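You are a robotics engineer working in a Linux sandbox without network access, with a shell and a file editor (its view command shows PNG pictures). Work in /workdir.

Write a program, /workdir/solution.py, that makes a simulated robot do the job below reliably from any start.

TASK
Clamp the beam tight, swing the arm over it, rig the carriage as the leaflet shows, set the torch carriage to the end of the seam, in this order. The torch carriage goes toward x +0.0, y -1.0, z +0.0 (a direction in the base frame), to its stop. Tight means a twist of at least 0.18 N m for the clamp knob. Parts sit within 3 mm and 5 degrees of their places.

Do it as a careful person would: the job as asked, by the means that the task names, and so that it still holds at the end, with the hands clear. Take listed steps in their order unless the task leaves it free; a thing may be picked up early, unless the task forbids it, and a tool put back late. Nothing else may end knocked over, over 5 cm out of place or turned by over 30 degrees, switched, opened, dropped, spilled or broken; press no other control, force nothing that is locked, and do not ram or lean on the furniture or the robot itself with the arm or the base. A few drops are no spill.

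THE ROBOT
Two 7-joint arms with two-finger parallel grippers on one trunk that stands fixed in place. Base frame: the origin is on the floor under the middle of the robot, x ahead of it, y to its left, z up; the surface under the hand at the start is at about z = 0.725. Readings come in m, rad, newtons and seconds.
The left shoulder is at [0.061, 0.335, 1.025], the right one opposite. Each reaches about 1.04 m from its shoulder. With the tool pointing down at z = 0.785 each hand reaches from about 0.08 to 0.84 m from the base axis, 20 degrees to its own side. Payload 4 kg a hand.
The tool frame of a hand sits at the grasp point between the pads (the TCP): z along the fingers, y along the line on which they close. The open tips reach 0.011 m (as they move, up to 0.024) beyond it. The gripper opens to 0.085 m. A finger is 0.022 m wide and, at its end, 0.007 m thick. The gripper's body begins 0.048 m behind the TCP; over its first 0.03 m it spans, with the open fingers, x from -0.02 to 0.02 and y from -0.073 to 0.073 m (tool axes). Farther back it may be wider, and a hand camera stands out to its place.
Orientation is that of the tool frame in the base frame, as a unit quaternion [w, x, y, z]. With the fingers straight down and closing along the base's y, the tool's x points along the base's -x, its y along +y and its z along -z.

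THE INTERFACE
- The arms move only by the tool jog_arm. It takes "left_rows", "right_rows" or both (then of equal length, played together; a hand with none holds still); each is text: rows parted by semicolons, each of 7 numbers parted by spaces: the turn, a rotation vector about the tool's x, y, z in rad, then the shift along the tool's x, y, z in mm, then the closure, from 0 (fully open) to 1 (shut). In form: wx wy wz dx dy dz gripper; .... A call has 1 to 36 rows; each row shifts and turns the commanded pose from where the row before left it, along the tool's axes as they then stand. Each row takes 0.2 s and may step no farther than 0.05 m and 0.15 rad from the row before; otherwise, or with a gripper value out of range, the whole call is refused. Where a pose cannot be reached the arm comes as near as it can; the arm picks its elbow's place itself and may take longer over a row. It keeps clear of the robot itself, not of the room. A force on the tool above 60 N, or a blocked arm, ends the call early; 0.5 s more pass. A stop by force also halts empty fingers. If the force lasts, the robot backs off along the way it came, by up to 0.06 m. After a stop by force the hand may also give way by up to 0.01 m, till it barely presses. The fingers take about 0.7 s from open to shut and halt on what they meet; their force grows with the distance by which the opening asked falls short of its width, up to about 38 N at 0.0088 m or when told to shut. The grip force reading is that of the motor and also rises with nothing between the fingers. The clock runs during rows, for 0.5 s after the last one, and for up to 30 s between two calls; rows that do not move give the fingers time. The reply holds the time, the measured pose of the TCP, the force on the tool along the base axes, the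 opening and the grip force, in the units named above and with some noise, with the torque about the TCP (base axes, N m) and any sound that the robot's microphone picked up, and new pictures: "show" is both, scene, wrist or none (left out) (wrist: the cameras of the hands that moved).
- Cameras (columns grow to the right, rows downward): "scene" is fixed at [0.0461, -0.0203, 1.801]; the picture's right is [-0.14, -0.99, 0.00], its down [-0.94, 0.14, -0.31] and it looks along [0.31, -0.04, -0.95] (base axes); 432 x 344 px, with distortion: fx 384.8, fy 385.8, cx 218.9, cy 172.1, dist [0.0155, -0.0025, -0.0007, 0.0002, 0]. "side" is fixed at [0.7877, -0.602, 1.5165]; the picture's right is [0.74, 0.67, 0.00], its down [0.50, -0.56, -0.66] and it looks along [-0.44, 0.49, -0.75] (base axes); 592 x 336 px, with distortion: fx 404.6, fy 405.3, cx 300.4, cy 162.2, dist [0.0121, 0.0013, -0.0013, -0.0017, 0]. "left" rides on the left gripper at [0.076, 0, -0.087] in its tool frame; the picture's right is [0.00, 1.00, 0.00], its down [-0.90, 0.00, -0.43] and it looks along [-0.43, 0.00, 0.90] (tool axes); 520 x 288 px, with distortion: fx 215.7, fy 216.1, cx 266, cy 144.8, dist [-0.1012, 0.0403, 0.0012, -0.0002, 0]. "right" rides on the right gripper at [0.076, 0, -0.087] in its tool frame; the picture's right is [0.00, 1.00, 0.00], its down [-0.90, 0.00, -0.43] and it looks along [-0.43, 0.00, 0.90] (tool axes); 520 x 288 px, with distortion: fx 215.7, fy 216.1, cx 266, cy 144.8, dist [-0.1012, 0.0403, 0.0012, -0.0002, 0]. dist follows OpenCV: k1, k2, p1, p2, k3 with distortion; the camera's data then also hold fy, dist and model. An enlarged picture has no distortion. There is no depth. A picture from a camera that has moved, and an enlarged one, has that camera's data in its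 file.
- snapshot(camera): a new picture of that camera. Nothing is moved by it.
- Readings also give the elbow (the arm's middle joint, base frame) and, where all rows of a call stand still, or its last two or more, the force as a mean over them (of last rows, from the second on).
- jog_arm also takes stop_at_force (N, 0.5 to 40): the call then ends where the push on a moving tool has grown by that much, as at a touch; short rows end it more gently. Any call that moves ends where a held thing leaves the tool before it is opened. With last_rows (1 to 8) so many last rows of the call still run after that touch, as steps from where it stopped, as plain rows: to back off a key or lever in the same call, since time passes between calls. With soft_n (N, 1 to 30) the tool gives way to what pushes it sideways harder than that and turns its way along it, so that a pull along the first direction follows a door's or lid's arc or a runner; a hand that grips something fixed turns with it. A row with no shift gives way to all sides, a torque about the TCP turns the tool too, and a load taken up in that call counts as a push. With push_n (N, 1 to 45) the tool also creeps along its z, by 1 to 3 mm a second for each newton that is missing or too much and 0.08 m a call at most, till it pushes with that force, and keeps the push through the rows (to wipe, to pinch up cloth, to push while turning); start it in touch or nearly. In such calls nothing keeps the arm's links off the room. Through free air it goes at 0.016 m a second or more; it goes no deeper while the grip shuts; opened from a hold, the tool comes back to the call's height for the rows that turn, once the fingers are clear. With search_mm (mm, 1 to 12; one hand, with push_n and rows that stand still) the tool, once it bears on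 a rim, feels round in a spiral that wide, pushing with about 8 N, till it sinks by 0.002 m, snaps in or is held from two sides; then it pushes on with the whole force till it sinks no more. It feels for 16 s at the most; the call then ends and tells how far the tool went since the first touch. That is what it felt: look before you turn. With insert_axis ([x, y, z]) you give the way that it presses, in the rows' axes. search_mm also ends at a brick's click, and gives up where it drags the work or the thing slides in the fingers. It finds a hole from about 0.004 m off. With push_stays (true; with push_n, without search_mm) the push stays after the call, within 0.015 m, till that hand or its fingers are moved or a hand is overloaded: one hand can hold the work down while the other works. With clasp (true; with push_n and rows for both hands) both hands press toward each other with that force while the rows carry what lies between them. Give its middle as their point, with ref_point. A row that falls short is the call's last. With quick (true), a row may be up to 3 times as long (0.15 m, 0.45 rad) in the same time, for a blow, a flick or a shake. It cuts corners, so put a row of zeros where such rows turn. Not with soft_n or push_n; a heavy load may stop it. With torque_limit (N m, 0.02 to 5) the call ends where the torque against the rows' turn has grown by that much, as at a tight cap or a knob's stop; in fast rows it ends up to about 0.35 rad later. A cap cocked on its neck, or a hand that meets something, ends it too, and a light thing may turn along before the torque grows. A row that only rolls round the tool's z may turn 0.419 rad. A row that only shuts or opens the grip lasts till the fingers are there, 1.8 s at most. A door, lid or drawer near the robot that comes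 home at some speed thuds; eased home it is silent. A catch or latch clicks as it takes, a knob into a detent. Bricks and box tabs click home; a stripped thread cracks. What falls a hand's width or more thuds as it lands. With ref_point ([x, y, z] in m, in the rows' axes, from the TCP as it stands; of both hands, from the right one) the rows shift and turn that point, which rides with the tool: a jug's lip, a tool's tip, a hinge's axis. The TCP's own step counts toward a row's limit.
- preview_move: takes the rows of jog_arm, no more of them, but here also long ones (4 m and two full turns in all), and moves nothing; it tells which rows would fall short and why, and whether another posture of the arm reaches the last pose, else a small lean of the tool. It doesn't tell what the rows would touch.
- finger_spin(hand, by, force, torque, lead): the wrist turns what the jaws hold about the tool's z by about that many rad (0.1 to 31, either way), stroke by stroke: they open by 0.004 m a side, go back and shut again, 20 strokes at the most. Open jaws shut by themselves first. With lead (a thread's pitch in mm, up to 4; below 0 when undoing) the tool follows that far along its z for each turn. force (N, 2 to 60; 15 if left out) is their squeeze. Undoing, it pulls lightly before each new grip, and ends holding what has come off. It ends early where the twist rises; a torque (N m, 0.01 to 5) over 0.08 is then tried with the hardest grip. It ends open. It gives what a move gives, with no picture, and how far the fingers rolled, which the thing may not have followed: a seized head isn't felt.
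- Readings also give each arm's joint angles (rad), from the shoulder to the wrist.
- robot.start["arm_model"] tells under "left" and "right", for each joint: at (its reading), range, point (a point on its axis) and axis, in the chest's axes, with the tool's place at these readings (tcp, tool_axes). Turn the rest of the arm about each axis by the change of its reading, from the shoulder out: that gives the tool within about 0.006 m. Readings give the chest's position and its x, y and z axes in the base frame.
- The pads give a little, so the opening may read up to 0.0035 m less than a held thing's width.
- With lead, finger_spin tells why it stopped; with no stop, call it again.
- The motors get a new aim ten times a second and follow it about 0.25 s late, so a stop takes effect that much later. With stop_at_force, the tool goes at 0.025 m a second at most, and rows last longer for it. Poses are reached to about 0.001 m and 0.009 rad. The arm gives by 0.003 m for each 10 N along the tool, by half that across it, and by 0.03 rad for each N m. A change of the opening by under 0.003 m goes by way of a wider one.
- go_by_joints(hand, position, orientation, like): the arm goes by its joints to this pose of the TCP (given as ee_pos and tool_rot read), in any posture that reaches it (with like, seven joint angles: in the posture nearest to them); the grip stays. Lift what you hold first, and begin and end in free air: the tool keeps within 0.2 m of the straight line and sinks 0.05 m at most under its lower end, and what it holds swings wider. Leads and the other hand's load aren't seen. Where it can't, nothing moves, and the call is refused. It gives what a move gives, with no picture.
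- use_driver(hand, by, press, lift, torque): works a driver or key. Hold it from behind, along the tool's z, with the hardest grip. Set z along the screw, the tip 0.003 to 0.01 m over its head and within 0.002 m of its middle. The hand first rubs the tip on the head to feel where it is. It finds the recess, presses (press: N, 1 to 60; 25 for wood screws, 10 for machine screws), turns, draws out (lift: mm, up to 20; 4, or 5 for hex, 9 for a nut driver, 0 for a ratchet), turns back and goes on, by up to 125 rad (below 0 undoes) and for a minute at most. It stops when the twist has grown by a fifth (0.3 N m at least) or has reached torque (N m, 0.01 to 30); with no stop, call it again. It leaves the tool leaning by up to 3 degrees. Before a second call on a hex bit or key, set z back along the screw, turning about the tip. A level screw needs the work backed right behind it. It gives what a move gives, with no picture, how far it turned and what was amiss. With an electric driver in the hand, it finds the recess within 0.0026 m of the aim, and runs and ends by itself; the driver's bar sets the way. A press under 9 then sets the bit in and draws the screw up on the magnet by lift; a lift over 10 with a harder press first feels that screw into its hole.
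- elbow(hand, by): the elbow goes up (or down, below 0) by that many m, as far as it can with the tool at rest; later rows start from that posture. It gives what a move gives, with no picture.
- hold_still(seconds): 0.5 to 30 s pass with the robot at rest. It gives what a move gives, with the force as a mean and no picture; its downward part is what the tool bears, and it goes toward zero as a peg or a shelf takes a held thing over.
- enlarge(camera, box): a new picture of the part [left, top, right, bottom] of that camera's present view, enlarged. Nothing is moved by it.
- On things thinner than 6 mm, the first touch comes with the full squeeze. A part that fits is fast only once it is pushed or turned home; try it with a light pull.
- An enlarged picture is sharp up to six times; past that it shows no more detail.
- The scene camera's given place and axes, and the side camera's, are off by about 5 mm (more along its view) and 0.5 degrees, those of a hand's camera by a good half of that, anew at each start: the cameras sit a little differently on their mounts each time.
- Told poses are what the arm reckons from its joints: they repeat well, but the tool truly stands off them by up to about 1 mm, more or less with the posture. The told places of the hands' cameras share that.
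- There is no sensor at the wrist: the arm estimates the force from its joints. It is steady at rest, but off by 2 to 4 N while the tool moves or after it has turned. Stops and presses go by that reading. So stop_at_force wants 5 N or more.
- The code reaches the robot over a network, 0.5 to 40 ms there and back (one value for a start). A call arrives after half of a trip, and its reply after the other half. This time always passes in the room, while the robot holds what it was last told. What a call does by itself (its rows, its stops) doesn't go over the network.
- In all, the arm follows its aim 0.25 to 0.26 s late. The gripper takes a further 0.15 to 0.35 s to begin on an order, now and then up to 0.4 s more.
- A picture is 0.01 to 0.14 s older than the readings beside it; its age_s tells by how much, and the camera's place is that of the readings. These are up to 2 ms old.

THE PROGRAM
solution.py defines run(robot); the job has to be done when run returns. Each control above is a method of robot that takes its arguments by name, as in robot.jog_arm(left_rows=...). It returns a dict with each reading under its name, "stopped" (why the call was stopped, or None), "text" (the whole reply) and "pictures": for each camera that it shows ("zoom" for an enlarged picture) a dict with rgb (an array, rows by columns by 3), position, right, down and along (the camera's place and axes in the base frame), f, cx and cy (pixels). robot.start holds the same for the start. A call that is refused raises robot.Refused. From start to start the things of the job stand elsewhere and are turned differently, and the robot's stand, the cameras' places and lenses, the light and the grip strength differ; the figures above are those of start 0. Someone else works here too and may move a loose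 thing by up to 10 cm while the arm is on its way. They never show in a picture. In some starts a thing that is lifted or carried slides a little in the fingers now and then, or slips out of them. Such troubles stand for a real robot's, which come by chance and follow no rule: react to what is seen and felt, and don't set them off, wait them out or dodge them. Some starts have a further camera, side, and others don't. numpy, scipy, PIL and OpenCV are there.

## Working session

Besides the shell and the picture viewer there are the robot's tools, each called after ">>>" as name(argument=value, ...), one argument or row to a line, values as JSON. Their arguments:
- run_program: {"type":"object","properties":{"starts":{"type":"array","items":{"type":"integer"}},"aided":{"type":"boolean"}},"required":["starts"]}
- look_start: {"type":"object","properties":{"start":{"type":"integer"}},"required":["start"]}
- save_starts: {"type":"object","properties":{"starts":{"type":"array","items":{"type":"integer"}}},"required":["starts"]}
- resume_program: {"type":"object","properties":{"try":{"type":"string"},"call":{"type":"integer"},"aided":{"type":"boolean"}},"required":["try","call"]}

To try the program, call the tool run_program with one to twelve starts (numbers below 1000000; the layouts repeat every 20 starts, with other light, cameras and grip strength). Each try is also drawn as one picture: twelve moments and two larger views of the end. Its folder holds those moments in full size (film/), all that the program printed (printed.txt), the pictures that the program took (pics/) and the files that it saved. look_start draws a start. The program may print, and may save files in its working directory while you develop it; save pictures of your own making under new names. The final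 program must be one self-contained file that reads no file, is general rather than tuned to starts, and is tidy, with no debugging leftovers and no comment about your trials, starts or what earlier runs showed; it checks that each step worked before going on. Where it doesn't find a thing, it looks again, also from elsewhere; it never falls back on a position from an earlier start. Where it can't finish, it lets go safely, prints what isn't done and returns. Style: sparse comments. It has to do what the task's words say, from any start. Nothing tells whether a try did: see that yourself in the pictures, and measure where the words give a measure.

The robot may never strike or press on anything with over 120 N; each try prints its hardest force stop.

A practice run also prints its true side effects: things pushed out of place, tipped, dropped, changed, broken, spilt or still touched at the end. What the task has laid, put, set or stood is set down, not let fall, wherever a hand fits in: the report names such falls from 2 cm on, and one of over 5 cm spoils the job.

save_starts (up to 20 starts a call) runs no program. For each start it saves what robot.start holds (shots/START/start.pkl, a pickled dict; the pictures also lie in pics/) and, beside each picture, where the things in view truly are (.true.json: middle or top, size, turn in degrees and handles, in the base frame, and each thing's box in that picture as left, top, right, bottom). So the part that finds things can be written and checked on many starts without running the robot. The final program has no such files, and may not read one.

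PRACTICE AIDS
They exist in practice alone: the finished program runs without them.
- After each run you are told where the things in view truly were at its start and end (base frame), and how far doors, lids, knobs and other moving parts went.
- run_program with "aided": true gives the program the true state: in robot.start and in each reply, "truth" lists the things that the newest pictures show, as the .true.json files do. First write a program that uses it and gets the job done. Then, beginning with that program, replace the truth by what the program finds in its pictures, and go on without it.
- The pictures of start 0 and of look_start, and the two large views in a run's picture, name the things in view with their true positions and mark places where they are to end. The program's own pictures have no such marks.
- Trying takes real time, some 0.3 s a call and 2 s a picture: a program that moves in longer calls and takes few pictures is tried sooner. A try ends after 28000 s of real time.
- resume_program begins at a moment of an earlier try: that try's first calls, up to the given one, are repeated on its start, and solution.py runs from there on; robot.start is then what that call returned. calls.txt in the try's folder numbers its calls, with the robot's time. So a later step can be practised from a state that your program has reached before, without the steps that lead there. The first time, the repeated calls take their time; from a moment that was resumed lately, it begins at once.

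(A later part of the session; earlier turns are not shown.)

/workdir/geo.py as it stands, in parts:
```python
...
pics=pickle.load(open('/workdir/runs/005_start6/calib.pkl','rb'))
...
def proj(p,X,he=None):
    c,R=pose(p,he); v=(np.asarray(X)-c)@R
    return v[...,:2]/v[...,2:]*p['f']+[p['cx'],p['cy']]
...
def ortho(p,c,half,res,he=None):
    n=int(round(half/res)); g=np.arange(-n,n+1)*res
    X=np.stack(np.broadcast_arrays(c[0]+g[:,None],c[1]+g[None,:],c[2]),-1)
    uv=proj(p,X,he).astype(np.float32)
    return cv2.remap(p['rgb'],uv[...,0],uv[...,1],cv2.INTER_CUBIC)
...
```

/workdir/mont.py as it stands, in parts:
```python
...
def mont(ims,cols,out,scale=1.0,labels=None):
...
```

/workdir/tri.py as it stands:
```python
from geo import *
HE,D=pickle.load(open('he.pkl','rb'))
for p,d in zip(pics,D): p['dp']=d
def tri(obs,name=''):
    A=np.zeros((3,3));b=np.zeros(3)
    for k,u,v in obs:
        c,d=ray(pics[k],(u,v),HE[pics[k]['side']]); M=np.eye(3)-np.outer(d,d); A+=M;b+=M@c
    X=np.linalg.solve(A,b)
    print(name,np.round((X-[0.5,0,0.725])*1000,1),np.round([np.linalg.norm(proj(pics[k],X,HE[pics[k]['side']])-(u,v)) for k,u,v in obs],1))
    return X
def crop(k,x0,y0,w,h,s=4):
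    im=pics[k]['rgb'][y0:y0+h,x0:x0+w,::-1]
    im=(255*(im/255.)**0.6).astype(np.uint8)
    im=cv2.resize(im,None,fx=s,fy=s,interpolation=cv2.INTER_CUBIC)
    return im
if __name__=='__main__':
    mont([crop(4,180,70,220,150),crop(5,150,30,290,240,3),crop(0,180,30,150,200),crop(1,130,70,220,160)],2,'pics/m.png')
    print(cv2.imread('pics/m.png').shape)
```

View /workdir/pics/m.png

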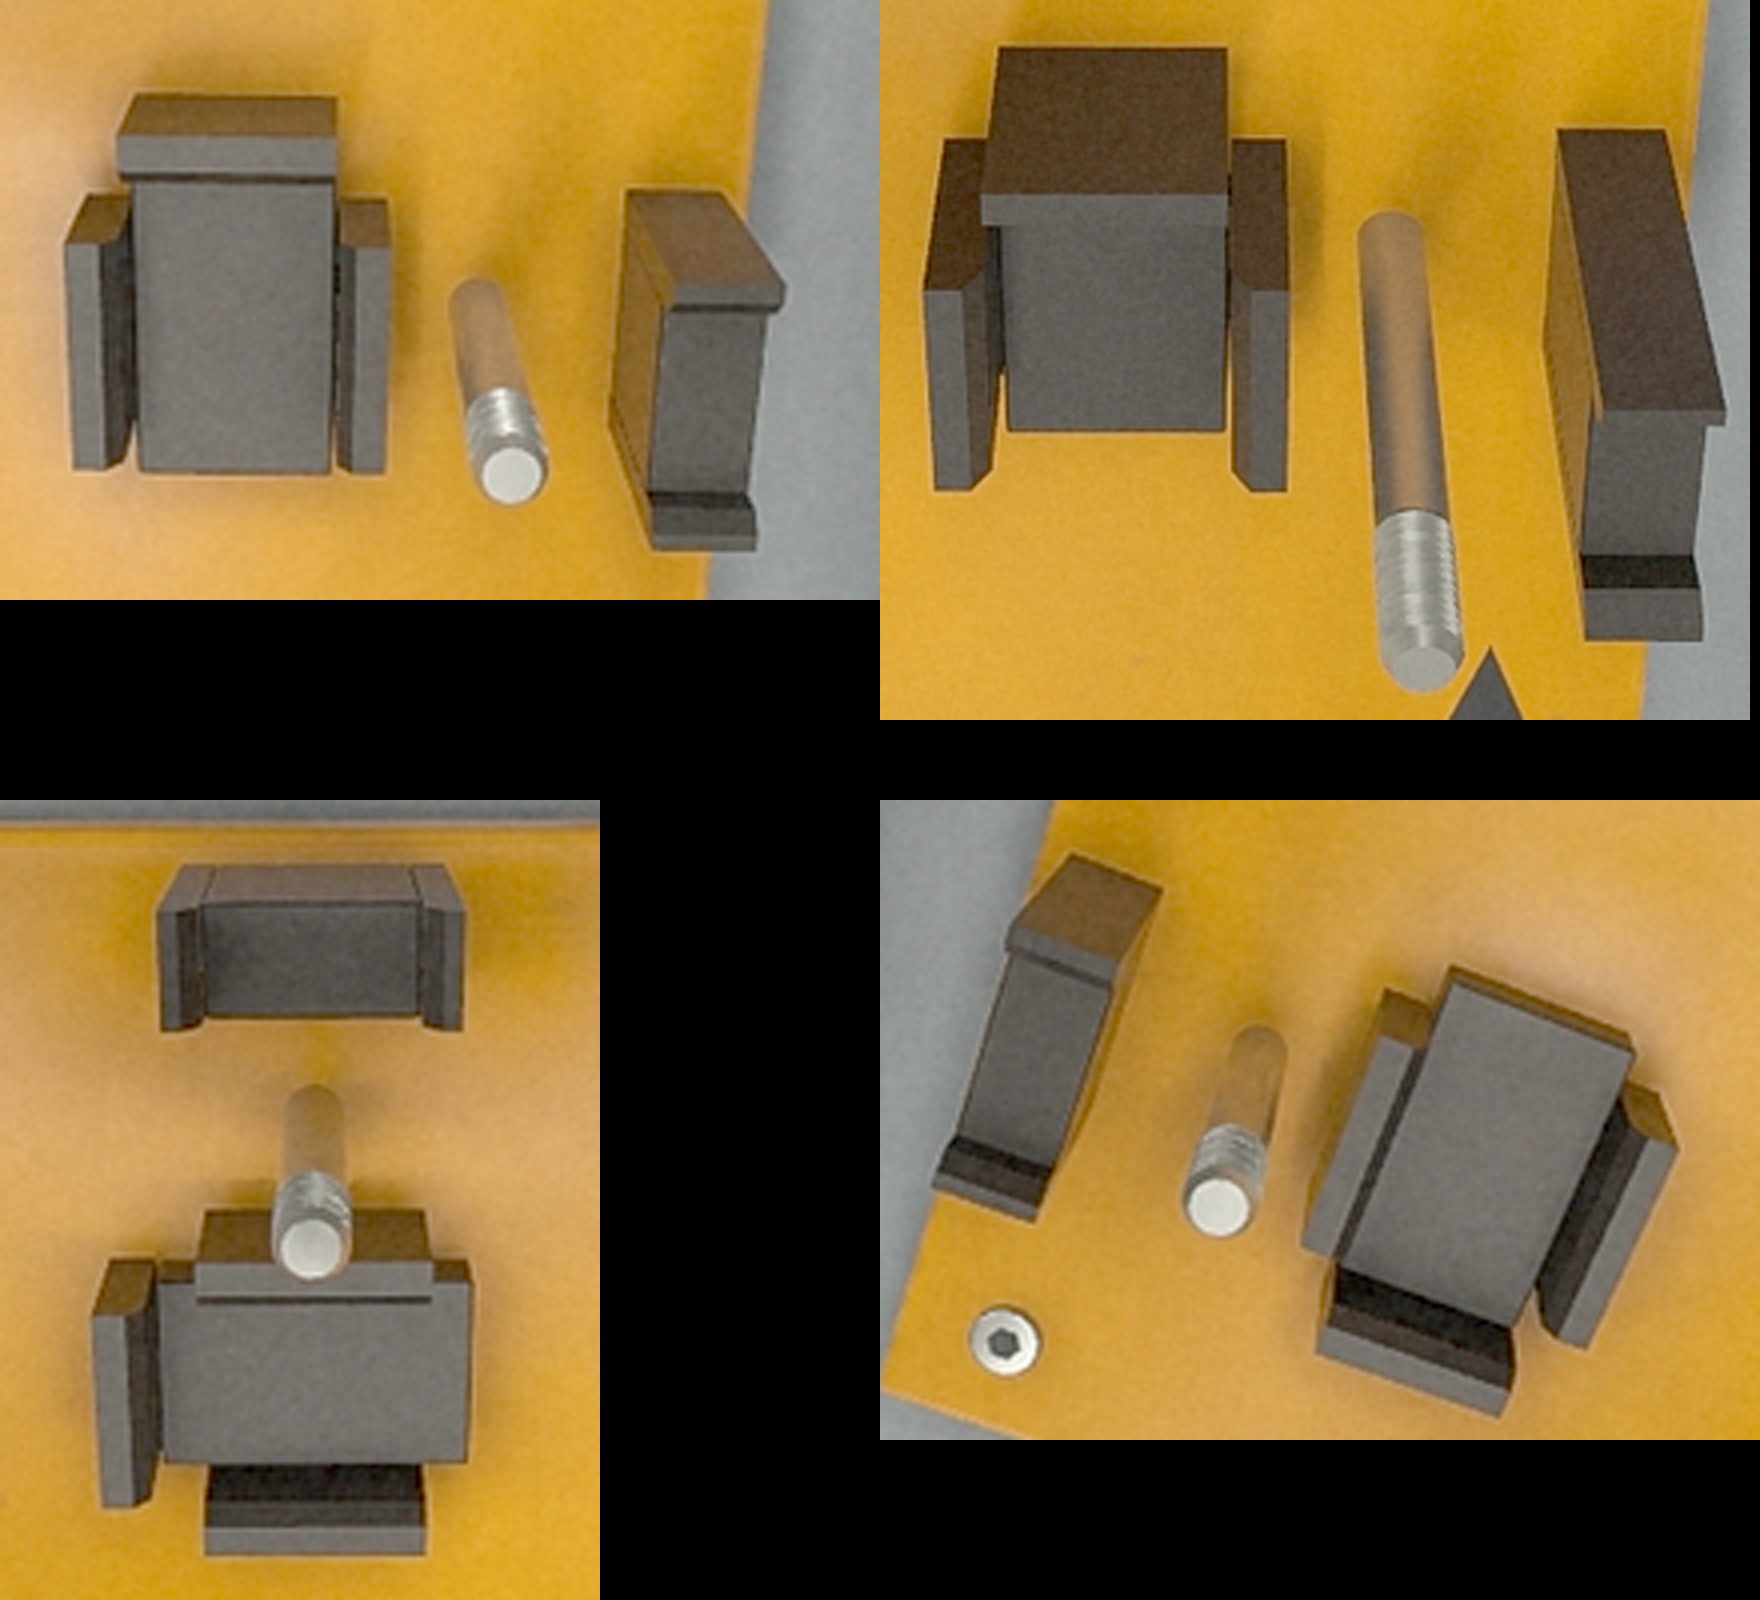

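```bash
cd /workdir; cat > t2.py <<'E'
from tri import *
V={'A':(4,180,70,4,0,0),'B':(5,150,30,3,880,0),'C':(0,180,30,4,0,800),'D':(1,130,70,4,880,800)}
def T(name,**kw):
    o=[]
    for n,(u,v) in kw.items():
        k,x0,y0,s,ox,oy=V[n]; o.append((k,x0+(u-ox+.5)/s-.5,y0+(v-oy+.5)/s-.5))
    return tri(o,name)
if __name__=='__main__':
    T('stud',A=(512,474),B=(1424,668),C=(312,1248),D=(1218,1207))
    T('floor++',A=(139,470),B=(1008,430),C=(467,1462),D=(1634,1052))
    T('floor-+',A=(331,472),B=(1225,430),C=(472,1283),D=(1454,983))
    T('floor+-',C=(164,1462),D=(1511,1328))
    T('wall++',A=(74,468),B=(934,490),C=(426,1554),D=(1678,1148))
    T('wall+-',A=(65,243),B=(924,290),C=(206,1554),D=(1587,1348))
    T('wallin',A=(106,468),B=(971,490),C=(426,1527),D=(1650,1140))
    T('endout',A=(119,136),B=(982,195),C=(102,1507),D=(1502,1416))
    T('endin',A=(118,172),B=(982,225),C=(134,1507),D=(1514,1388))
    T('heel++',A=(651,491),B=(1582,555),C=(417,1017))
    T('heel-+',A=(748,494),B=(1694,556),C=(421,904))
    T('ear-+',A=(755,549),B=(1703,640),C=(466,911))
    T('ear+-',A=(674,283),B=(1603,410),C=(162,1029),D=(1034,1221))
    T('heel+-',C=(204,1017),D=(1053,1170))
    mont([crop(11,0,0,520,288,2),crop(23,0,0,520,288,2),crop(8,20,10,260,144,4),crop(22,0,0,520,288,2),crop(17,0,0,520,288,2),crop(10,230,120,260,144,4)],2,'pics/m.png')
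E
python3 t2.py
```

```text
stud [ -80.6 -159.3   73.4] [0.3 0.5 0.3 0.3]
floor++ [ -37.4 -139.7   24. ] [0.3 0.3 0.2 0.5]
floor-+ [ -61.8 -139.7   24.2] [0.6 0.6 0.4 0.5]
floor+- [ -38.  -179.1   25.1] [0. 0.]
wall++ [ -30.8 -145.5   38.3] [0.3 0.6 0.  0.3]
wall+- [ -30.8 -173.2   38.2] [0.3 0.2 0.2 0.3]
wallin [ -34.6 -145.6   38.6] [0.4 0.4 0.1 0.4]
endout [ -37.3 -185.7   38.3] [0.7 0.3 0.2 0.5]
endin [ -37.2 -181.7   38.1] [0.5 0.3 0.4 0.3]
heel++ [ -98.9 -148.1   49.7] [0.7 0.7 0.4]
heel-+ [-110.4 -147.8   49.5] [0.5 0.5 0.5]
ear-+ [-110.5 -143.7   56.4] [0.1 0.4 0.4]
ear+- [ -98.7 -174.6   56.2] [0.1 0.3 0.3 0.2]
heel+- [ -98.8 -170.7   49.7] [0. 0.]
```

View /workdir/pics/m.png

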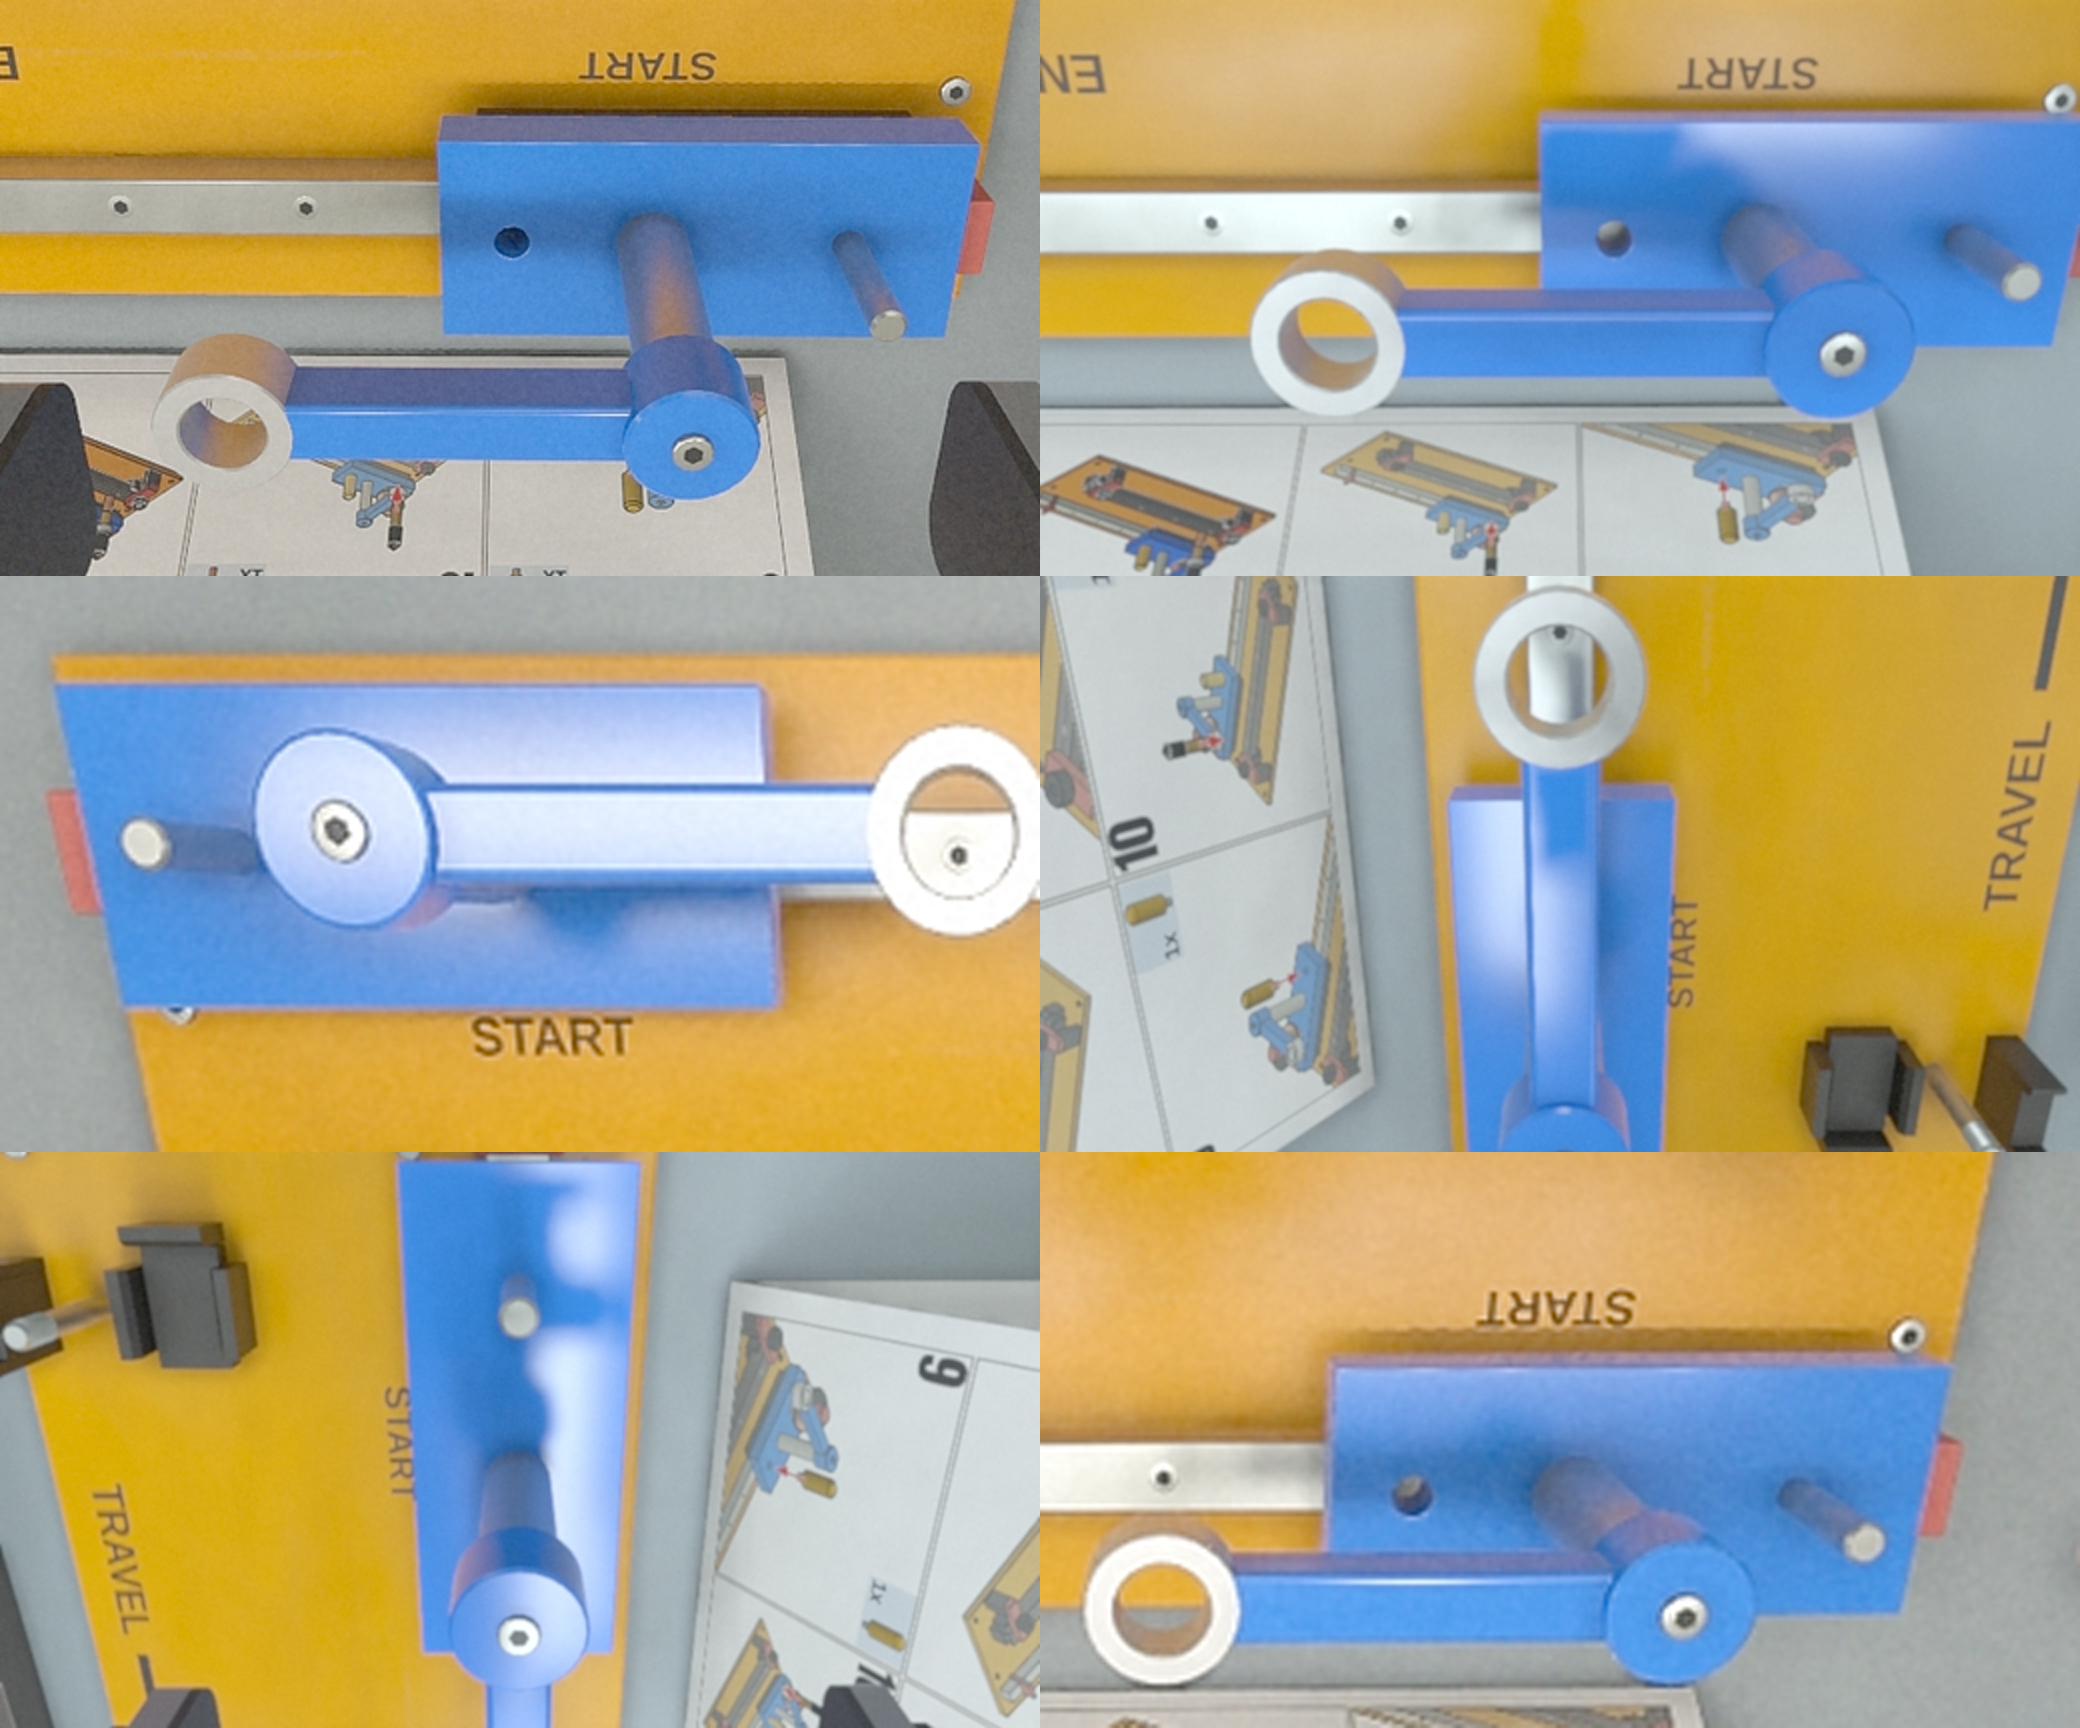

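```bash
cd /workdir; cat > t3.py <<'E'
import t2
from t2 import *
t2.V={'A':(11,0,0,2,0,0),'B':(23,0,0,2,1040,0),'C':(8,20,10,4,0,576),'D':(22,0,0,2,1040,576),'E':(17,0,0,2,0,1152),'F':(10,230,120,4,1040,1152)}
T('spindle',A=(887,325),B=(2021,282),C=(144,843),E=(518,1318),F=(1863,1543))
T('hole',A=(512,242),B=(1613,238),F=(1412,1496))
T('hub',A=(692,455),B=(1843,355),C=(337,831),E=(519,1638),F=(1685,1618))
T('hubtop',A=(691,444),B=(1840,348),C=(341,829),E=(519,1630),F=(1680,1612))
T('ring',A=(222,428),B=(1327,343),C=(960,831),D=(1560,679),F=(1161,1610))
T('car--',A=(438,141),B=(1540,123),C=(775,1008),D=(1675,799),F=(1330,1366))
T('car+-',A=(443,333),C=(762,686),D=(1450,800),E=(612,1652))
T('car++',A=(944,337),B=(2052,345),C=(54,686),E=(641,1163),F=(1899,1612))
T('car-+',A=(980,144),C=(124,1006),E=(398,1162),F=(1952,1367))
T('railscrew',A=(306,208),B=(1400,222),F=(1163,1477))
T('Lfloor',D=(1830,1034),E=(222,1367))
def at(n,u,v,z):
    k,x0,y0,s,ox,oy=t2.V[n]; c,d=ray(pics[k],(x0+(u-ox+.5)/s-.5,y0+(v-oy+.5)/s-.5),HE[pics[k]['side']]); return (c+d*(z-c[2])/d[2]-[.5,0,.725])*1000
print('ring out',at('B',1251,343,.873)-at('B',1404,343,.873),'in',at('B',1279,343,.873)-at('B',1377,343,.873))
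print('hub',at('B',1765,348,.875)-at('B',1915,348,.875),'arm',at('B',1600,312,.871)-at('B',1600,377,.871))
print('hole',at('A',494,242,.779)-at('A',530,242,.779),'spindle',at('E',498,1315,.82)-at('E',539,1315,.82),'post',at('E',483,1480,.779)-at('E',551,1480,.779))
# plate corners, beam corners
def P(k,u,v,z):
    c,d=ray(pics[k],(u,v),HE[pics[k]['side']]); return np.round((c+d*(z-c[2])/d[2]-[.5,0,.725])*1000,1)
print(P(0,105/.85,31/.85,.74),P(8,29/.85,(517-492)/.85,.74),P(8,413/.85,(517-492)/.85,.74),P(12,351/.85,(801-738)/.85,.74))
for k in (1,4,13,16):
    p=pics[k]
    for z in (0.75,): pass
mont([ortho(pics[k],(0.341+0.003*(1 if k<12 else -1),-0.016+(-0.16 if k<12 else 0.16),0.75),0.04,0.0002,HE[pics[k]['side']])[:,:,::-1] for k in (1,2,4,13,14,16)],3,'pics/m.png')
E
python3 t3.py
```

```text
spindle [ 60.7 169.7  99.5] [0.5 0.3 0.5 0.2 0.3]
hole [60.2 66.8 54.7] [0.5 0.6 0.1]
hub [ 60.7 109.8 153.6] [0.5 0.3 0.5 0.5 0.1]
hubtop [ 60.7 110.  149.9] [0.5 0.5 0.8 0.4 0.1]
ring [ 60.6  -0.4 145.2] [1.  0.5 0.5 0.2 0.5]
car-- [26.7 44.9 53.9] [0.7 1.  0.6 0.8 1.3]
car+- [94.  44.9 53.8] [0.2 0.6 0.3 0.6]
car++ [ 94.2 204.3  54.7] [0.3 0.2 0.6 1.1 0.3]
car-+ [ 27.2 204.6  54.5] [0.4 0.2 0.3 0.3]
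railscrew [60.2  0.1 32.7] [0.2 0.1 0.1]
Lfloor [-39.  140.5  22.7] [3.  3.3]
ring out [ -0.10489758 -32.88027306   0.        ] in [ -0.0671894  -21.06059881   0.        ]
hub [ -0.10249322 -32.04606723   0.        ] arm [-14.91961983  -0.24563015   0.        ]
hole [  0.04216634 -11.05269725   0.        ] spindle [-1.03585648e+01 -4.50469720e-03  0.00000000e+00] post [-2.21884379e+01  1.73167900e-03  0.00000000e+00]
[-114.9 -222.7   15. ] [104.9 221.7  15. ] [ 104.1 -223.1   15. ] [-113.2  223.9   15. ]
```

View /workdir/pics/m.png

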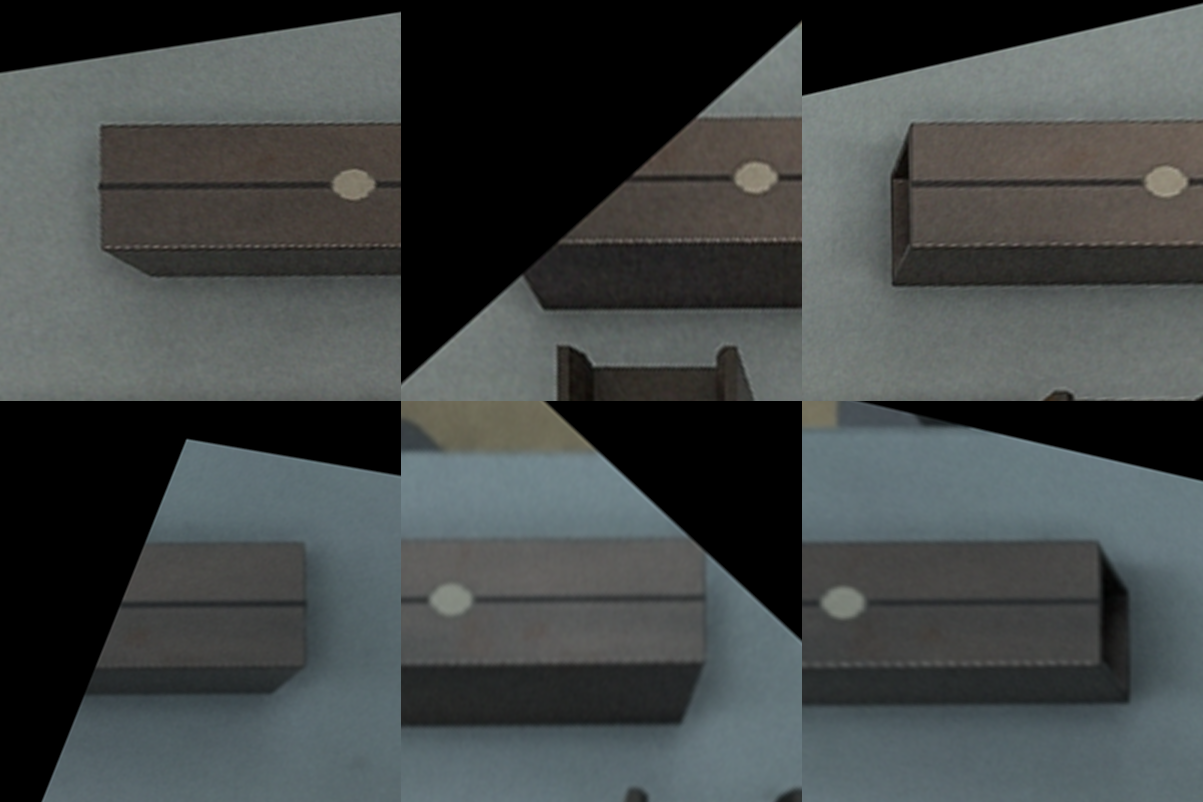

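```bash
cd /workdir; cat > t4.py <<'E'
from tri import *
def o(k,u,v):
    c=np.array((0.341+0.003*(1 if k<12 else -1),-0.016+(-0.16 if k<12 else 0.16),0.75))+[(v-200)*.0002,(u-200)*.0002,0]
    return (k,*proj(pics[k],c,HE[pics[k]['side']]))
tri([o(1,353,184),o(2,354,177),o(4,363,182)],'tackR')
tri([o(14,49,198),o(16,41,201)],'tackL')
tri([o(1,101,248),o(4,110,246)],'cornerR')
tri([o(1,152,276),o(2,143,309),o(4,90,285)],'footR')
tri([o(13,304,265),o(14,303,260),o(16,298,263)],'cornerL')
tri([o(13,272,291),o(14,281,322),o(16,328,301)],'footL')
E
python3 t4.py
```

```text
tackR [-158.3 -144.7   28.4] [0.2 0.2 0.1]
tackL [-160.5  113.7   28.2] [0.1 0.1]
cornerR [-145.7 -194.5   27.9] [0.1 0.1]
footR [-145.8 -194.5    3.1] [0.4 0.2 0.2]
cornerL [-148.6  164.2   27.3] [0.3 0.2 0.2]
footL [-148.7  164.2    3.4] [0.3 0.2 0.1]
```

```bash
cd /workdir; cat > aided.py <<'E'
import numpy as np, cv2, pickle
from scipy.spatial.transform import Rotation as Rot

CAM_P = np.array([0.0763, 0, -0.087])
CAM_R = np.array([[0, 1, 0], [-0.903, 0, -0.4297], [-0.4297, 0, 0.903]]).T
Z = np.array([0, 0, 1.0])
LOG = []

def down(yaw=0.0, pitch=0.0):
    return (Rot.from_euler('z', yaw) * Rot.from_euler('y', np.pi + pitch)).as_matrix()

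def tip(w):
    return np.sqrt(0.05715 ** 2 - (w / 2 - 0.0049) ** 2) - 0.0325

class Hand:
    def __init__(s, robot, side, st):
        s.robot, s.side, s.st = robot, side, st
        s.g = 0.0
        s.bias = np.zeros(3)
        s.yaw = 0.0 if side == 'left' else 2 * np.pi
        s.pitch = 0.0
        s.learn(robot.start['pictures'][side])
        s.sync()
    def learn(s, p):
        Rt = np.array([p['right'], p['down'], p['along']]).T @ CAM_R.T
        s.bias = p['position'] - Rt @ CAM_P - s.read('ee_pos')
    def read(s, k): return np.array(s.st['last'][s.side + '_' + k])
    @property
    def p(s): return s.read('ee_pos') + s.bias
    @property
    def R(s): return Rot.from_quat(np.roll(s.read('tool_rot'), -1)).as_matrix()
    def sync(s):
        s.cp, s.cR = s.p, s.R
        y = np.arctan2(-s.cR[0, 1], s.cR[1, 1])
        s.yaw += (y - s.yaw + np.pi) % (2 * np.pi) - np.pi
    def note(s, tag):
        r = s.st['last']
        extra = {k: v for k, v in r.items() if not k.startswith(('left', 'right', 'chest')) and k not in ('text', 'pictures', 'truth', 'time_s') and v is not None}
        s.st['n'] = s.st.get('n', 0)
        print('%6.1f %s %-9s' % (r['time_s'], s.side[0], tag), np.round((s.p - [0, 0, .725]) * 1000, 1), 'e', np.round((s.p - s.cp) * 1000, 1), np.round(Rot.from_matrix(s.R @ s.cR.T).as_rotvec() * 1000), 'F', s.read('contact_force'), 'w', s.read('grip_width'), s.read('grip_force'), 'j7', s.read('joint angles')[6], extra or '')
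    def play(s, poses, tag='', **kw):
        rows = []
        for p, R in poses:
            rows.append(' '.join('%.5f' % v for v in [*Rot.from_matrix(s.cR.T @ R).as_rotvec(), *(s.cR.T @ (p - s.cp) * 1000), s.g]))
            s.cp, s.cR = np.array(p), R
        for i in range(0, len(rows), 36):
            r = s.st['last'] = s.robot.jog_arm(**{s.side + '_rows': ';'.join(rows[i:i + 36])}, **kw)
            if r['stopped']: break
        s.note(tag)
        if r['stopped'] or 'push_n' in kw or 'soft_n' in kw or np.linalg.norm(s.p - s.cp) > 0.005: s.sync()
        return r
    def go(s, p, yaw=None, pitch=0.0, step=0.045, rest=0, tag='go', **kw):
        p = np.array(p, float); yaw = s.yaw if yaw is None else yaw
        n = int(max(1, np.ceil(np.linalg.norm(p - s.cp) / step), np.ceil(np.hypot(yaw - s.yaw, pitch - s.pitch) / 0.13)))
        poses = [(s.cp + (p - s.cp) * t, down(s.yaw + (yaw - s.yaw) * t, s.pitch + (pitch - s.pitch) * t)) for t in np.arange(1, n + 1) / n]
        s.yaw, s.pitch = yaw, pitch
        return s.play(poses + poses[-1:] * rest, tag, **kw)
    def z(s, z, **kw): return s.go([*s.cp[:2], z], **kw)
    def align(s, p):
        for k in range(3):
            e = np.array(p) - s.p
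            if np.linalg.norm(e[:2]) < 0.0004 and abs(e[2]) < 0.0008: break
            s.play([(s.cp + e, s.cR)] * 3, 'align')
        s.cp = np.array(p, float)
    def grip(s, w):
        s.g = float(np.clip(1 - w / 0.0852, 0, 1))
        return s.play([(s.cp, s.cR)], 'grip')
    def travel(s, p, yaw, h):
        if s.cp[2] < h: s.z(h)
        s.go([p[0], p[1], max(h, p[2])], yaw)
        s.go(p, rest=4)
    def fit_yaw(s, p, yaw):
        az = np.arctan2(p[1] - (0.33 if s.side == 'left' else -0.33), p[0] - 0.06)
        return az + (yaw - az) % (2 * np.pi)
    def zoom(s, X, size, tag):
        c = s.p + s.R @ CAM_P
        v = (s.R @ CAM_R).T @ (np.array(X) - c)
        x, y = v[:2] / v[2]
        r2 = x * x + y * y
        k = 1 - 0.1012 * r2 + 0.0403 * r2 * r2
        u, w = 266 + 215.7 * x * k, 144.8 + 216.1 * y * k
        h = max(24, 216 * size / 2 / v[2])
        r = s.robot.enlarge(camera=s.side, box=[int(max(0, u - h * 1.8)), int(max(0, w - h)), int(min(520, u + h * 1.8)), int(min(288, w + h))])
        s.st['truth'] = r['truth']
        LOG.append(dict(r['pictures']['zoom'], tag=tag, side=s.side, p=s.p, R=s.R, truth=r['truth'], w=float(s.read('grip_width'))))
    def thing(s, name, near):
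        T = [t for t in s.st['truth'] if t['name'] == name]
        t = min(T, key=lambda t: np.linalg.norm(np.array(t['centre'][:2]) - near[:2])) if T else None
        print('   truth', t and {k: v for k, v in t.items() if k not in ('box', 'size')}, t and np.round((np.array(t['centre']) - s.p) @ s.R * 1000, 1))
        return t

def run(robot):
    try: job(robot)
    finally: pickle.dump(LOG, open('log.pkl', 'wb'))

def job(robot):
    st = {'last': robot.start, 'truth': robot.start['truth']}
    T0 = robot.start['truth']
    L, R = Hand(robot, 'left', st), Hand(robot, 'right', st)
    O = np.array([0.5, 0, 0.725])
    def rig(x, y, z): return O + np.array([x, y, z]) / 1000
    def park(h): h.travel([0.36, 0.5 if h is L else -0.5, 1.05], np.pi + (-1.3 if h is L else 1.3), 1.02)
    def pick(h, name, near, yaw, w, tipz, hover=0.06, H=0.93):
        p = np.array([*near, 0.725 + tipz + tip(w)])
        yaw = h.fit_yaw(p, yaw)
        h.g = 1 - min(0.0852, w + 0.024) / 0.0852
        h.travel(p + Z * hover, yaw, H)
        h.zoom([*near, 0.725 + tipz + 0.01], 0.09, 'pre ' + name)
        t = h.thing(name, p)
        p[:2] = t['centre'][:2]
        h.go(p + Z * hover, rest=2)
        h.align(p + Z * hover)
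        h.z(p[2] + 0.02)
        h.z(p[2], stop_at_force=8, tag='down')
        h.grip(0)
        h.z(p[2] + (0.03 if 'torch' not in name else 0.11), step=0.01, rest=3)
        h.zoom(h.p - Z * 0.012, 0.07, 'lift ' + name); h.thing(name, h.p)
    def over(h, name, p, yaw, H):
        h.travel(p, h.fit_yaw(p, yaw), H)
        h.align(p)
        h.zoom(h.p - Z * 0.012, 0.07, 'held ' + name); h.thing(name, h.p)
    def release(h, name, w):
        h.grip(w + 0.016)
        p = h.p
        h.z(h.cp[2] + 0.06, step=0.02, rest=3)
        h.zoom(p - Z * 0.012, 0.09, 'set ' + name); h.thing(name, h.p)
    park(L)
    pick(R, 'short tacked beam', (0.341, -0.016), np.radians(-89), 0.025, 0.003)
    p = rig(-49, 0, 22 + 3) + Z * tip(0.025)
    over(R, 'short tacked beam', p + Z * 0.02, -np.pi / 2, 0.85)
    R.z(p[2] - 0.006, stop_at_force=9, step=0.003, tag='set')
    release(R, 'short tacked beam', 0.025)
    for h, near, yaw, kn, y in ((R, (0.358, -0.291), 26 + 90, (0.414, -0.366), -160), (L, (0.425, 0.291), 82 + 90, (0.405, 0.355), 160)):
        if h is L: park(R)
        pick(h, 'clamp strap', near, np.radians(yaw), 0.022, 0.002)
        p = rig(-80, y, 47 + 2) + Z * tip(0.022)
        over(h, 'clamp strap', p + Z * 0.03, np.pi, 0.87)
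        h.z(p[2] - 0.005, stop_at_force=7, step=0.003, tag='set')
        release(h, 'clamp strap', 0.022)
        pick(h, 'clamp knob', kn, -np.pi / 2 if h is L else np.pi / 2, 0.028, 0.003, H=0.88)
        p = rig(-80, y, 59 + 3) + Z * tip(0.028)
        over(h, 'clamp knob', p + Z * 0.018, np.pi, 0.87)
        h.z(p[2] - 0.002, stop_at_force=6, step=0.002, tag='set')
        h.zoom(h.p - Z * 0.012, 0.07, 'on knob'); h.thing('clamp knob', h.p)
        for k in range(4):
            r = st['last'] = robot.finger_spin(hand=h.side, by=12.6 if h is R else 31, force=15, torque=0.27, lead=1.25)
            h.note('spin'); h.sync()
            h.zoom(h.p - Z * 0.012, 0.07, 'spun knob'); h.thing('clamp knob', h.p)
            if r['stopped']: break
        print(r['text'])
        release(h, 'clamp knob', 0.028)
    L.g = 0.5
    L.travel(rig(61, 110 - 70, 200), 1.5 * np.pi, 0.95)
    L.z(0.725 + 0.131 + tip(0.016))
    L.grip(0.019)
    poses = [(rig(61 - 70 * np.sin(a), 110 - 70 * np.cos(a), 131) + Z * tip(0.016), down(1.5 * np.pi - a)) for a in np.radians(np.arange(4, 85, 4))]
    L.yaw = 1.5 * np.pi - np.radians(84)
    L.play(poses, 'swing')
    L.zoom(rig(-49, 110, 144), 0.1, 'arm'); L.thing('swing arm', L.p)
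    poses = [(rig(61 - 70 * np.sin(a), 110 - 70 * np.cos(a), 131) + Z * tip(0.016), down(1.5 * np.pi - min(a, np.pi / 2))) for a in np.radians(np.arange(85, 96, 1))]
    L.yaw = np.pi
    L.play(poses, 'swing', stop_at_force=6)
    L.zoom(rig(-49, 110, 144), 0.1, 'arm'); L.thing('swing arm', L.p)
    release(L, 'swing arm', 0.03)
    for name, near, w, z0, tz in (('brake disc', (0.466, 0.426), 0.04, 52, 2), ('mini wire spool', (0.662, 0.349), 0.058, 62, 2), ('spool cap', (0.59, 0.294), 0.024, 88, 3)):
        pick(L, name, near, -np.pi / 2, w, tz / 1000)
        p = rig(61, 170, z0 + tz) + Z * tip(w)
        over(L, name, p + Z * (103 - z0) / 1000, -np.pi / 2, 0.88)
        L.z(p[2] - 0.005, stop_at_force=7, step=0.003, tag='set')
        if 'cap' in name:
            L.zoom(L.p - Z * 0.012, 0.07, 'on cap'); L.thing(name, L.p)
            for k in range(4): L.z(L.cp[2] - 0.002, tag='press', rest=2)
        release(L, name, w)
    park(L)
    for name, near, w, tz, dest, yaw, depth in (('push handle', (0.505, -0.344), 0.024, 93 + 22, (61, 67, 52 + 22), np.pi / 2, 0.015), ('machine torch', (0.495, -0.279), 0.027, 93 + 10, (-49, 110, 143 + 10), np.pi / 2, 0.088)):
        pick(R, name, near, np.radians(-82 + 180), w, tz / 1000, H=0.97)
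        p = rig(*dest) + Z * tip(w)
        over(R, name, p + Z * (depth + 0.006), yaw, 0.93 if 'handle' in name else 1.01)
        R.z(p[2] - 0.005, stop_at_force=7, step=0.003, tag='set')
        R.zoom(R.p - Z * 0.012, 0.07, 'on ' + name); R.thing(name, R.p)
        for k in range(4): R.z(R.cp[2] - 0.002, tag='press', rest=2)
        release(R, name, w)
    R.travel(rig(61, 67, 160), np.pi / 2, 0.98)
    R.z(0.725 + 0.076 + tip(0.024), stop_at_force=8)
    R.grip(0.018)
    R.go(R.cp + [0, -0.1, 0], step=0.01, tag='slide')
    R.go(R.cp + [0, -0.11, 0], step=0.01, tag='slide')
    R.go(R.cp + [0, -0.02, 0], step=0.002, stop_at_force=7, tag='slide')
    release(R, 'torch carriage', 0.024)
    R.travel([0.45, -0.15, 1.1], np.pi / 2, 1.0)
    r = robot.enlarge(camera='scene', box=[130, 80, 330, 220]); print(r['truth'])
    L.go([0.45, 0.2, 1.05], 1.5 * np.pi, pitch=-1.0, rest=4)
    L.zoom(R.p + Z * 0.1, 0.3, 'gripper')
    R.go(R.cp, np.pi, rest=4)
    L.zoom(R.p + Z * 0.1, 0.3, 'gripper')
E
cp aided.py solution.py
```

```text
(no output)
```

>>> run_program(
  starts=[6],
  aided=true,
)

```text
start 6: the program crashed; ended at 375 s after 132 calls; force stops 2, the hardest at 75 N; side effects: run arm is still touched; picture: runs/006_start6/film.png
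truly, at the start (base frame, m): short tacked beam middle [0.341, -0.016, 0.737], turned -89.0 degrees; clamp strap middle [0.425, 0.291, 0.731], turned 82.0 degrees; clamp strap middle [0.358, -0.291, 0.731], turned 26.0 degrees; brake disc middle [0.466, 0.426, 0.73], turned -80.0 degrees; mini wire spool middle [0.662, 0.349, 0.738], turned 42.0 degrees; clamp knob middle [0.405, 0.355, 0.733], turned -42.0 degrees; clamp knob middle [0.414, -0.366, 0.733], turned 152.0 degrees; machine torch middle [0.495, -0.279, 0.798], turned -82.0 degrees; push handle middle [0.504, -0.344, 0.835], turned -82.0 degrees; spool cap middle [0.59, 0.294, 0.733], turned 19.0 degrees; torch carriage middle [0.561, 0.125, 0.767], slid to 0.0 (shut 0.0, open 0.22); swing arm middle [0.561, 0.065, 0.861], turned to 0.0 degrees (shut 0.0, open 90.0); torch block middle [0.499, -0.309, 0.771], turned -82.0 degrees; seam rig leaflet middle [0.732, -0.042, 0.858], turned -90.0 degrees
truly, at the end (base frame, m): short tacked beam middle [0.459, 0.032, 0.771], turned -93.0 degrees; clamp strap middle [0.42, 0.16, 0.786], turned 89.0 degrees; clamp strap middle [0.42, -0.16, 0.776], turned 90.0 degrees; brake disc middle [0.466, 0.426, 0.73], turned -80.0 degrees; mini wire spool middle [0.662, 0.349, 0.738], turned 42.0 degrees; clamp knob middle [0.419, 0.16, 0.801], turned 164.0 degrees; clamp knob middle [0.414, -0.366, 0.733], turned 152.0 degrees; machine torch middle [0.495, -0.279, 0.798], turned -82.0 degrees; push handle middle [0.504, -0.344, 0.835], turned -82.0 degrees; spool cap middle [0.59, 0.294, 0.733], turned 19.0 degrees; torch carriage middle [0.561, 0.123, 0.767], slid to 0.0017 (shut 0.0, open 0.22); swing arm middle [0.557, 0.063, 0.861], turned to 4.9 degrees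 (shut 0.0, open 90.0); seam rig leaflet middle [0.732, -0.042, 0.858], turned -90.0 degrees; torch block middle [0.499, -0.309, 0.771], turned -82.0 degrees
truly, parts that move: torch carriage slides from 0 (shut) to 220 (open) mm: 0 at the start, 0 to 1.7 on the way, 1.7 at the end; swing arm turns from 0 (shut) to 90 (open) degrees: 0 at the start, 0 to 4.9 on the way, 4.9 at the end
08]
right_grip_width: 0.0444
right_grip_force: 0.0
right_joint angles: [-1.501, 0.281, -1.239, 1.717, 0.276, 1.337, 1.506]
right_elbow: [0.058, -0.441, 1.4309]
chest position: [-0.0001, 0.0, 1.0248]
chest axes: [[1.0, 0.0, 0.0], [0.0, 1.0, 0.0], [0.0, 0.0, 1.0]]
stops so far: 2, the hardest at 75 N
fingers rolled: 3.142
strokes: 2
stopped: the grip shut on nothing
 362.5 l grip      [421.5 162.8 108.2] e [-0.2  0.4 -0.6] [0. 0. 0.] F [-0.1 -0.4  0.3] w 0.0437 0.1 j7 0.405 {'stops so far': '2, the hardest at 75 N'}
 364.4 l go        [421.6 162.4 168.5] e [-0.1  0.  -0.3] [-1. -2. -2.] F [ 0.2  0.  -3.2] w 0.0437 0.1 j7 0.431 {'stops so far': '2, the hardest at 75 N'}
   truth {'name': 'clamp knob', 'centre': [0.419, 0.16, 0.801], 'yaw': 164.0, 'tilt': 6, 'foot_top_z': [0.791, 0.811]} [ 0.6  3.5 92.5]
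 365.4 l go        [421.5 162.8 224.8] e [-0.2  0.4 -0.2] [-4. -2. -2.] F [-0.3 -0.7 -2.3] w 0.0437 0.1 j7 0.475 {'stops so far': '2, the hardest at 75 N'}
 371.9 l go        [546.5  51.6 224.3] e [-14.5  11.6  -0.7] [ -4.   1. 351.] F [-3.6  2.6 -7.1] w 0.0437 0.0 j7 3.065 {'stops so far': '2, the hardest at 75 N'}
 372.6 l go        [549.9  47.6 216.6] e [-11.1   7.6  16.6] [-2. -6.  7.] F [-3.6  2.4 -6.8] w 0.0437 0.0 j7 3.06 {'stops so far': '2, the hardest at 75 N'}
 373.5 l go        [552.   48.1 164.4] e [2.1 0.5 8.8] [  3. -14.   2.] F [-1.1  4.5  7.4] w 0.0451 4.2 j7 3.042 {'stops so far': '2, the hardest at 75 N'}
 375.4 l grip      [550.6  47.6 168. ] e [-1.4 -0.5  3.6] [-7.  7.  3.] F [-4.4  5.5 12.9] w 0.0187 1.7 j7 3.042 {'stops so far': '2, the hardest at 75 N'}
Traceback (most recent call last):
  File "solution.py", line 93, in run
    try: job(robot)
         ~~~^^^^^^^
  File "solution.py", line 158, in job
    L.play(poses, 'swing')
    ~~~~~~^^^^^^^^^^^^^^^^
  File "solution.py", line 47, in play
    r = s.st['last'] = s.robot.jog_arm(**{s.side + '_rows': ';'.join(rows[i:i + 36])}, **kw)
                       ~~~~~~~~~~~~~~~^^^^^^^^^^^^^^^^^^^^^^^^^^^^^^^^^^^^^^^^^^^^^^^^^^^^^^
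Refused: row 1 steps farther than a row can; nothing moved
```

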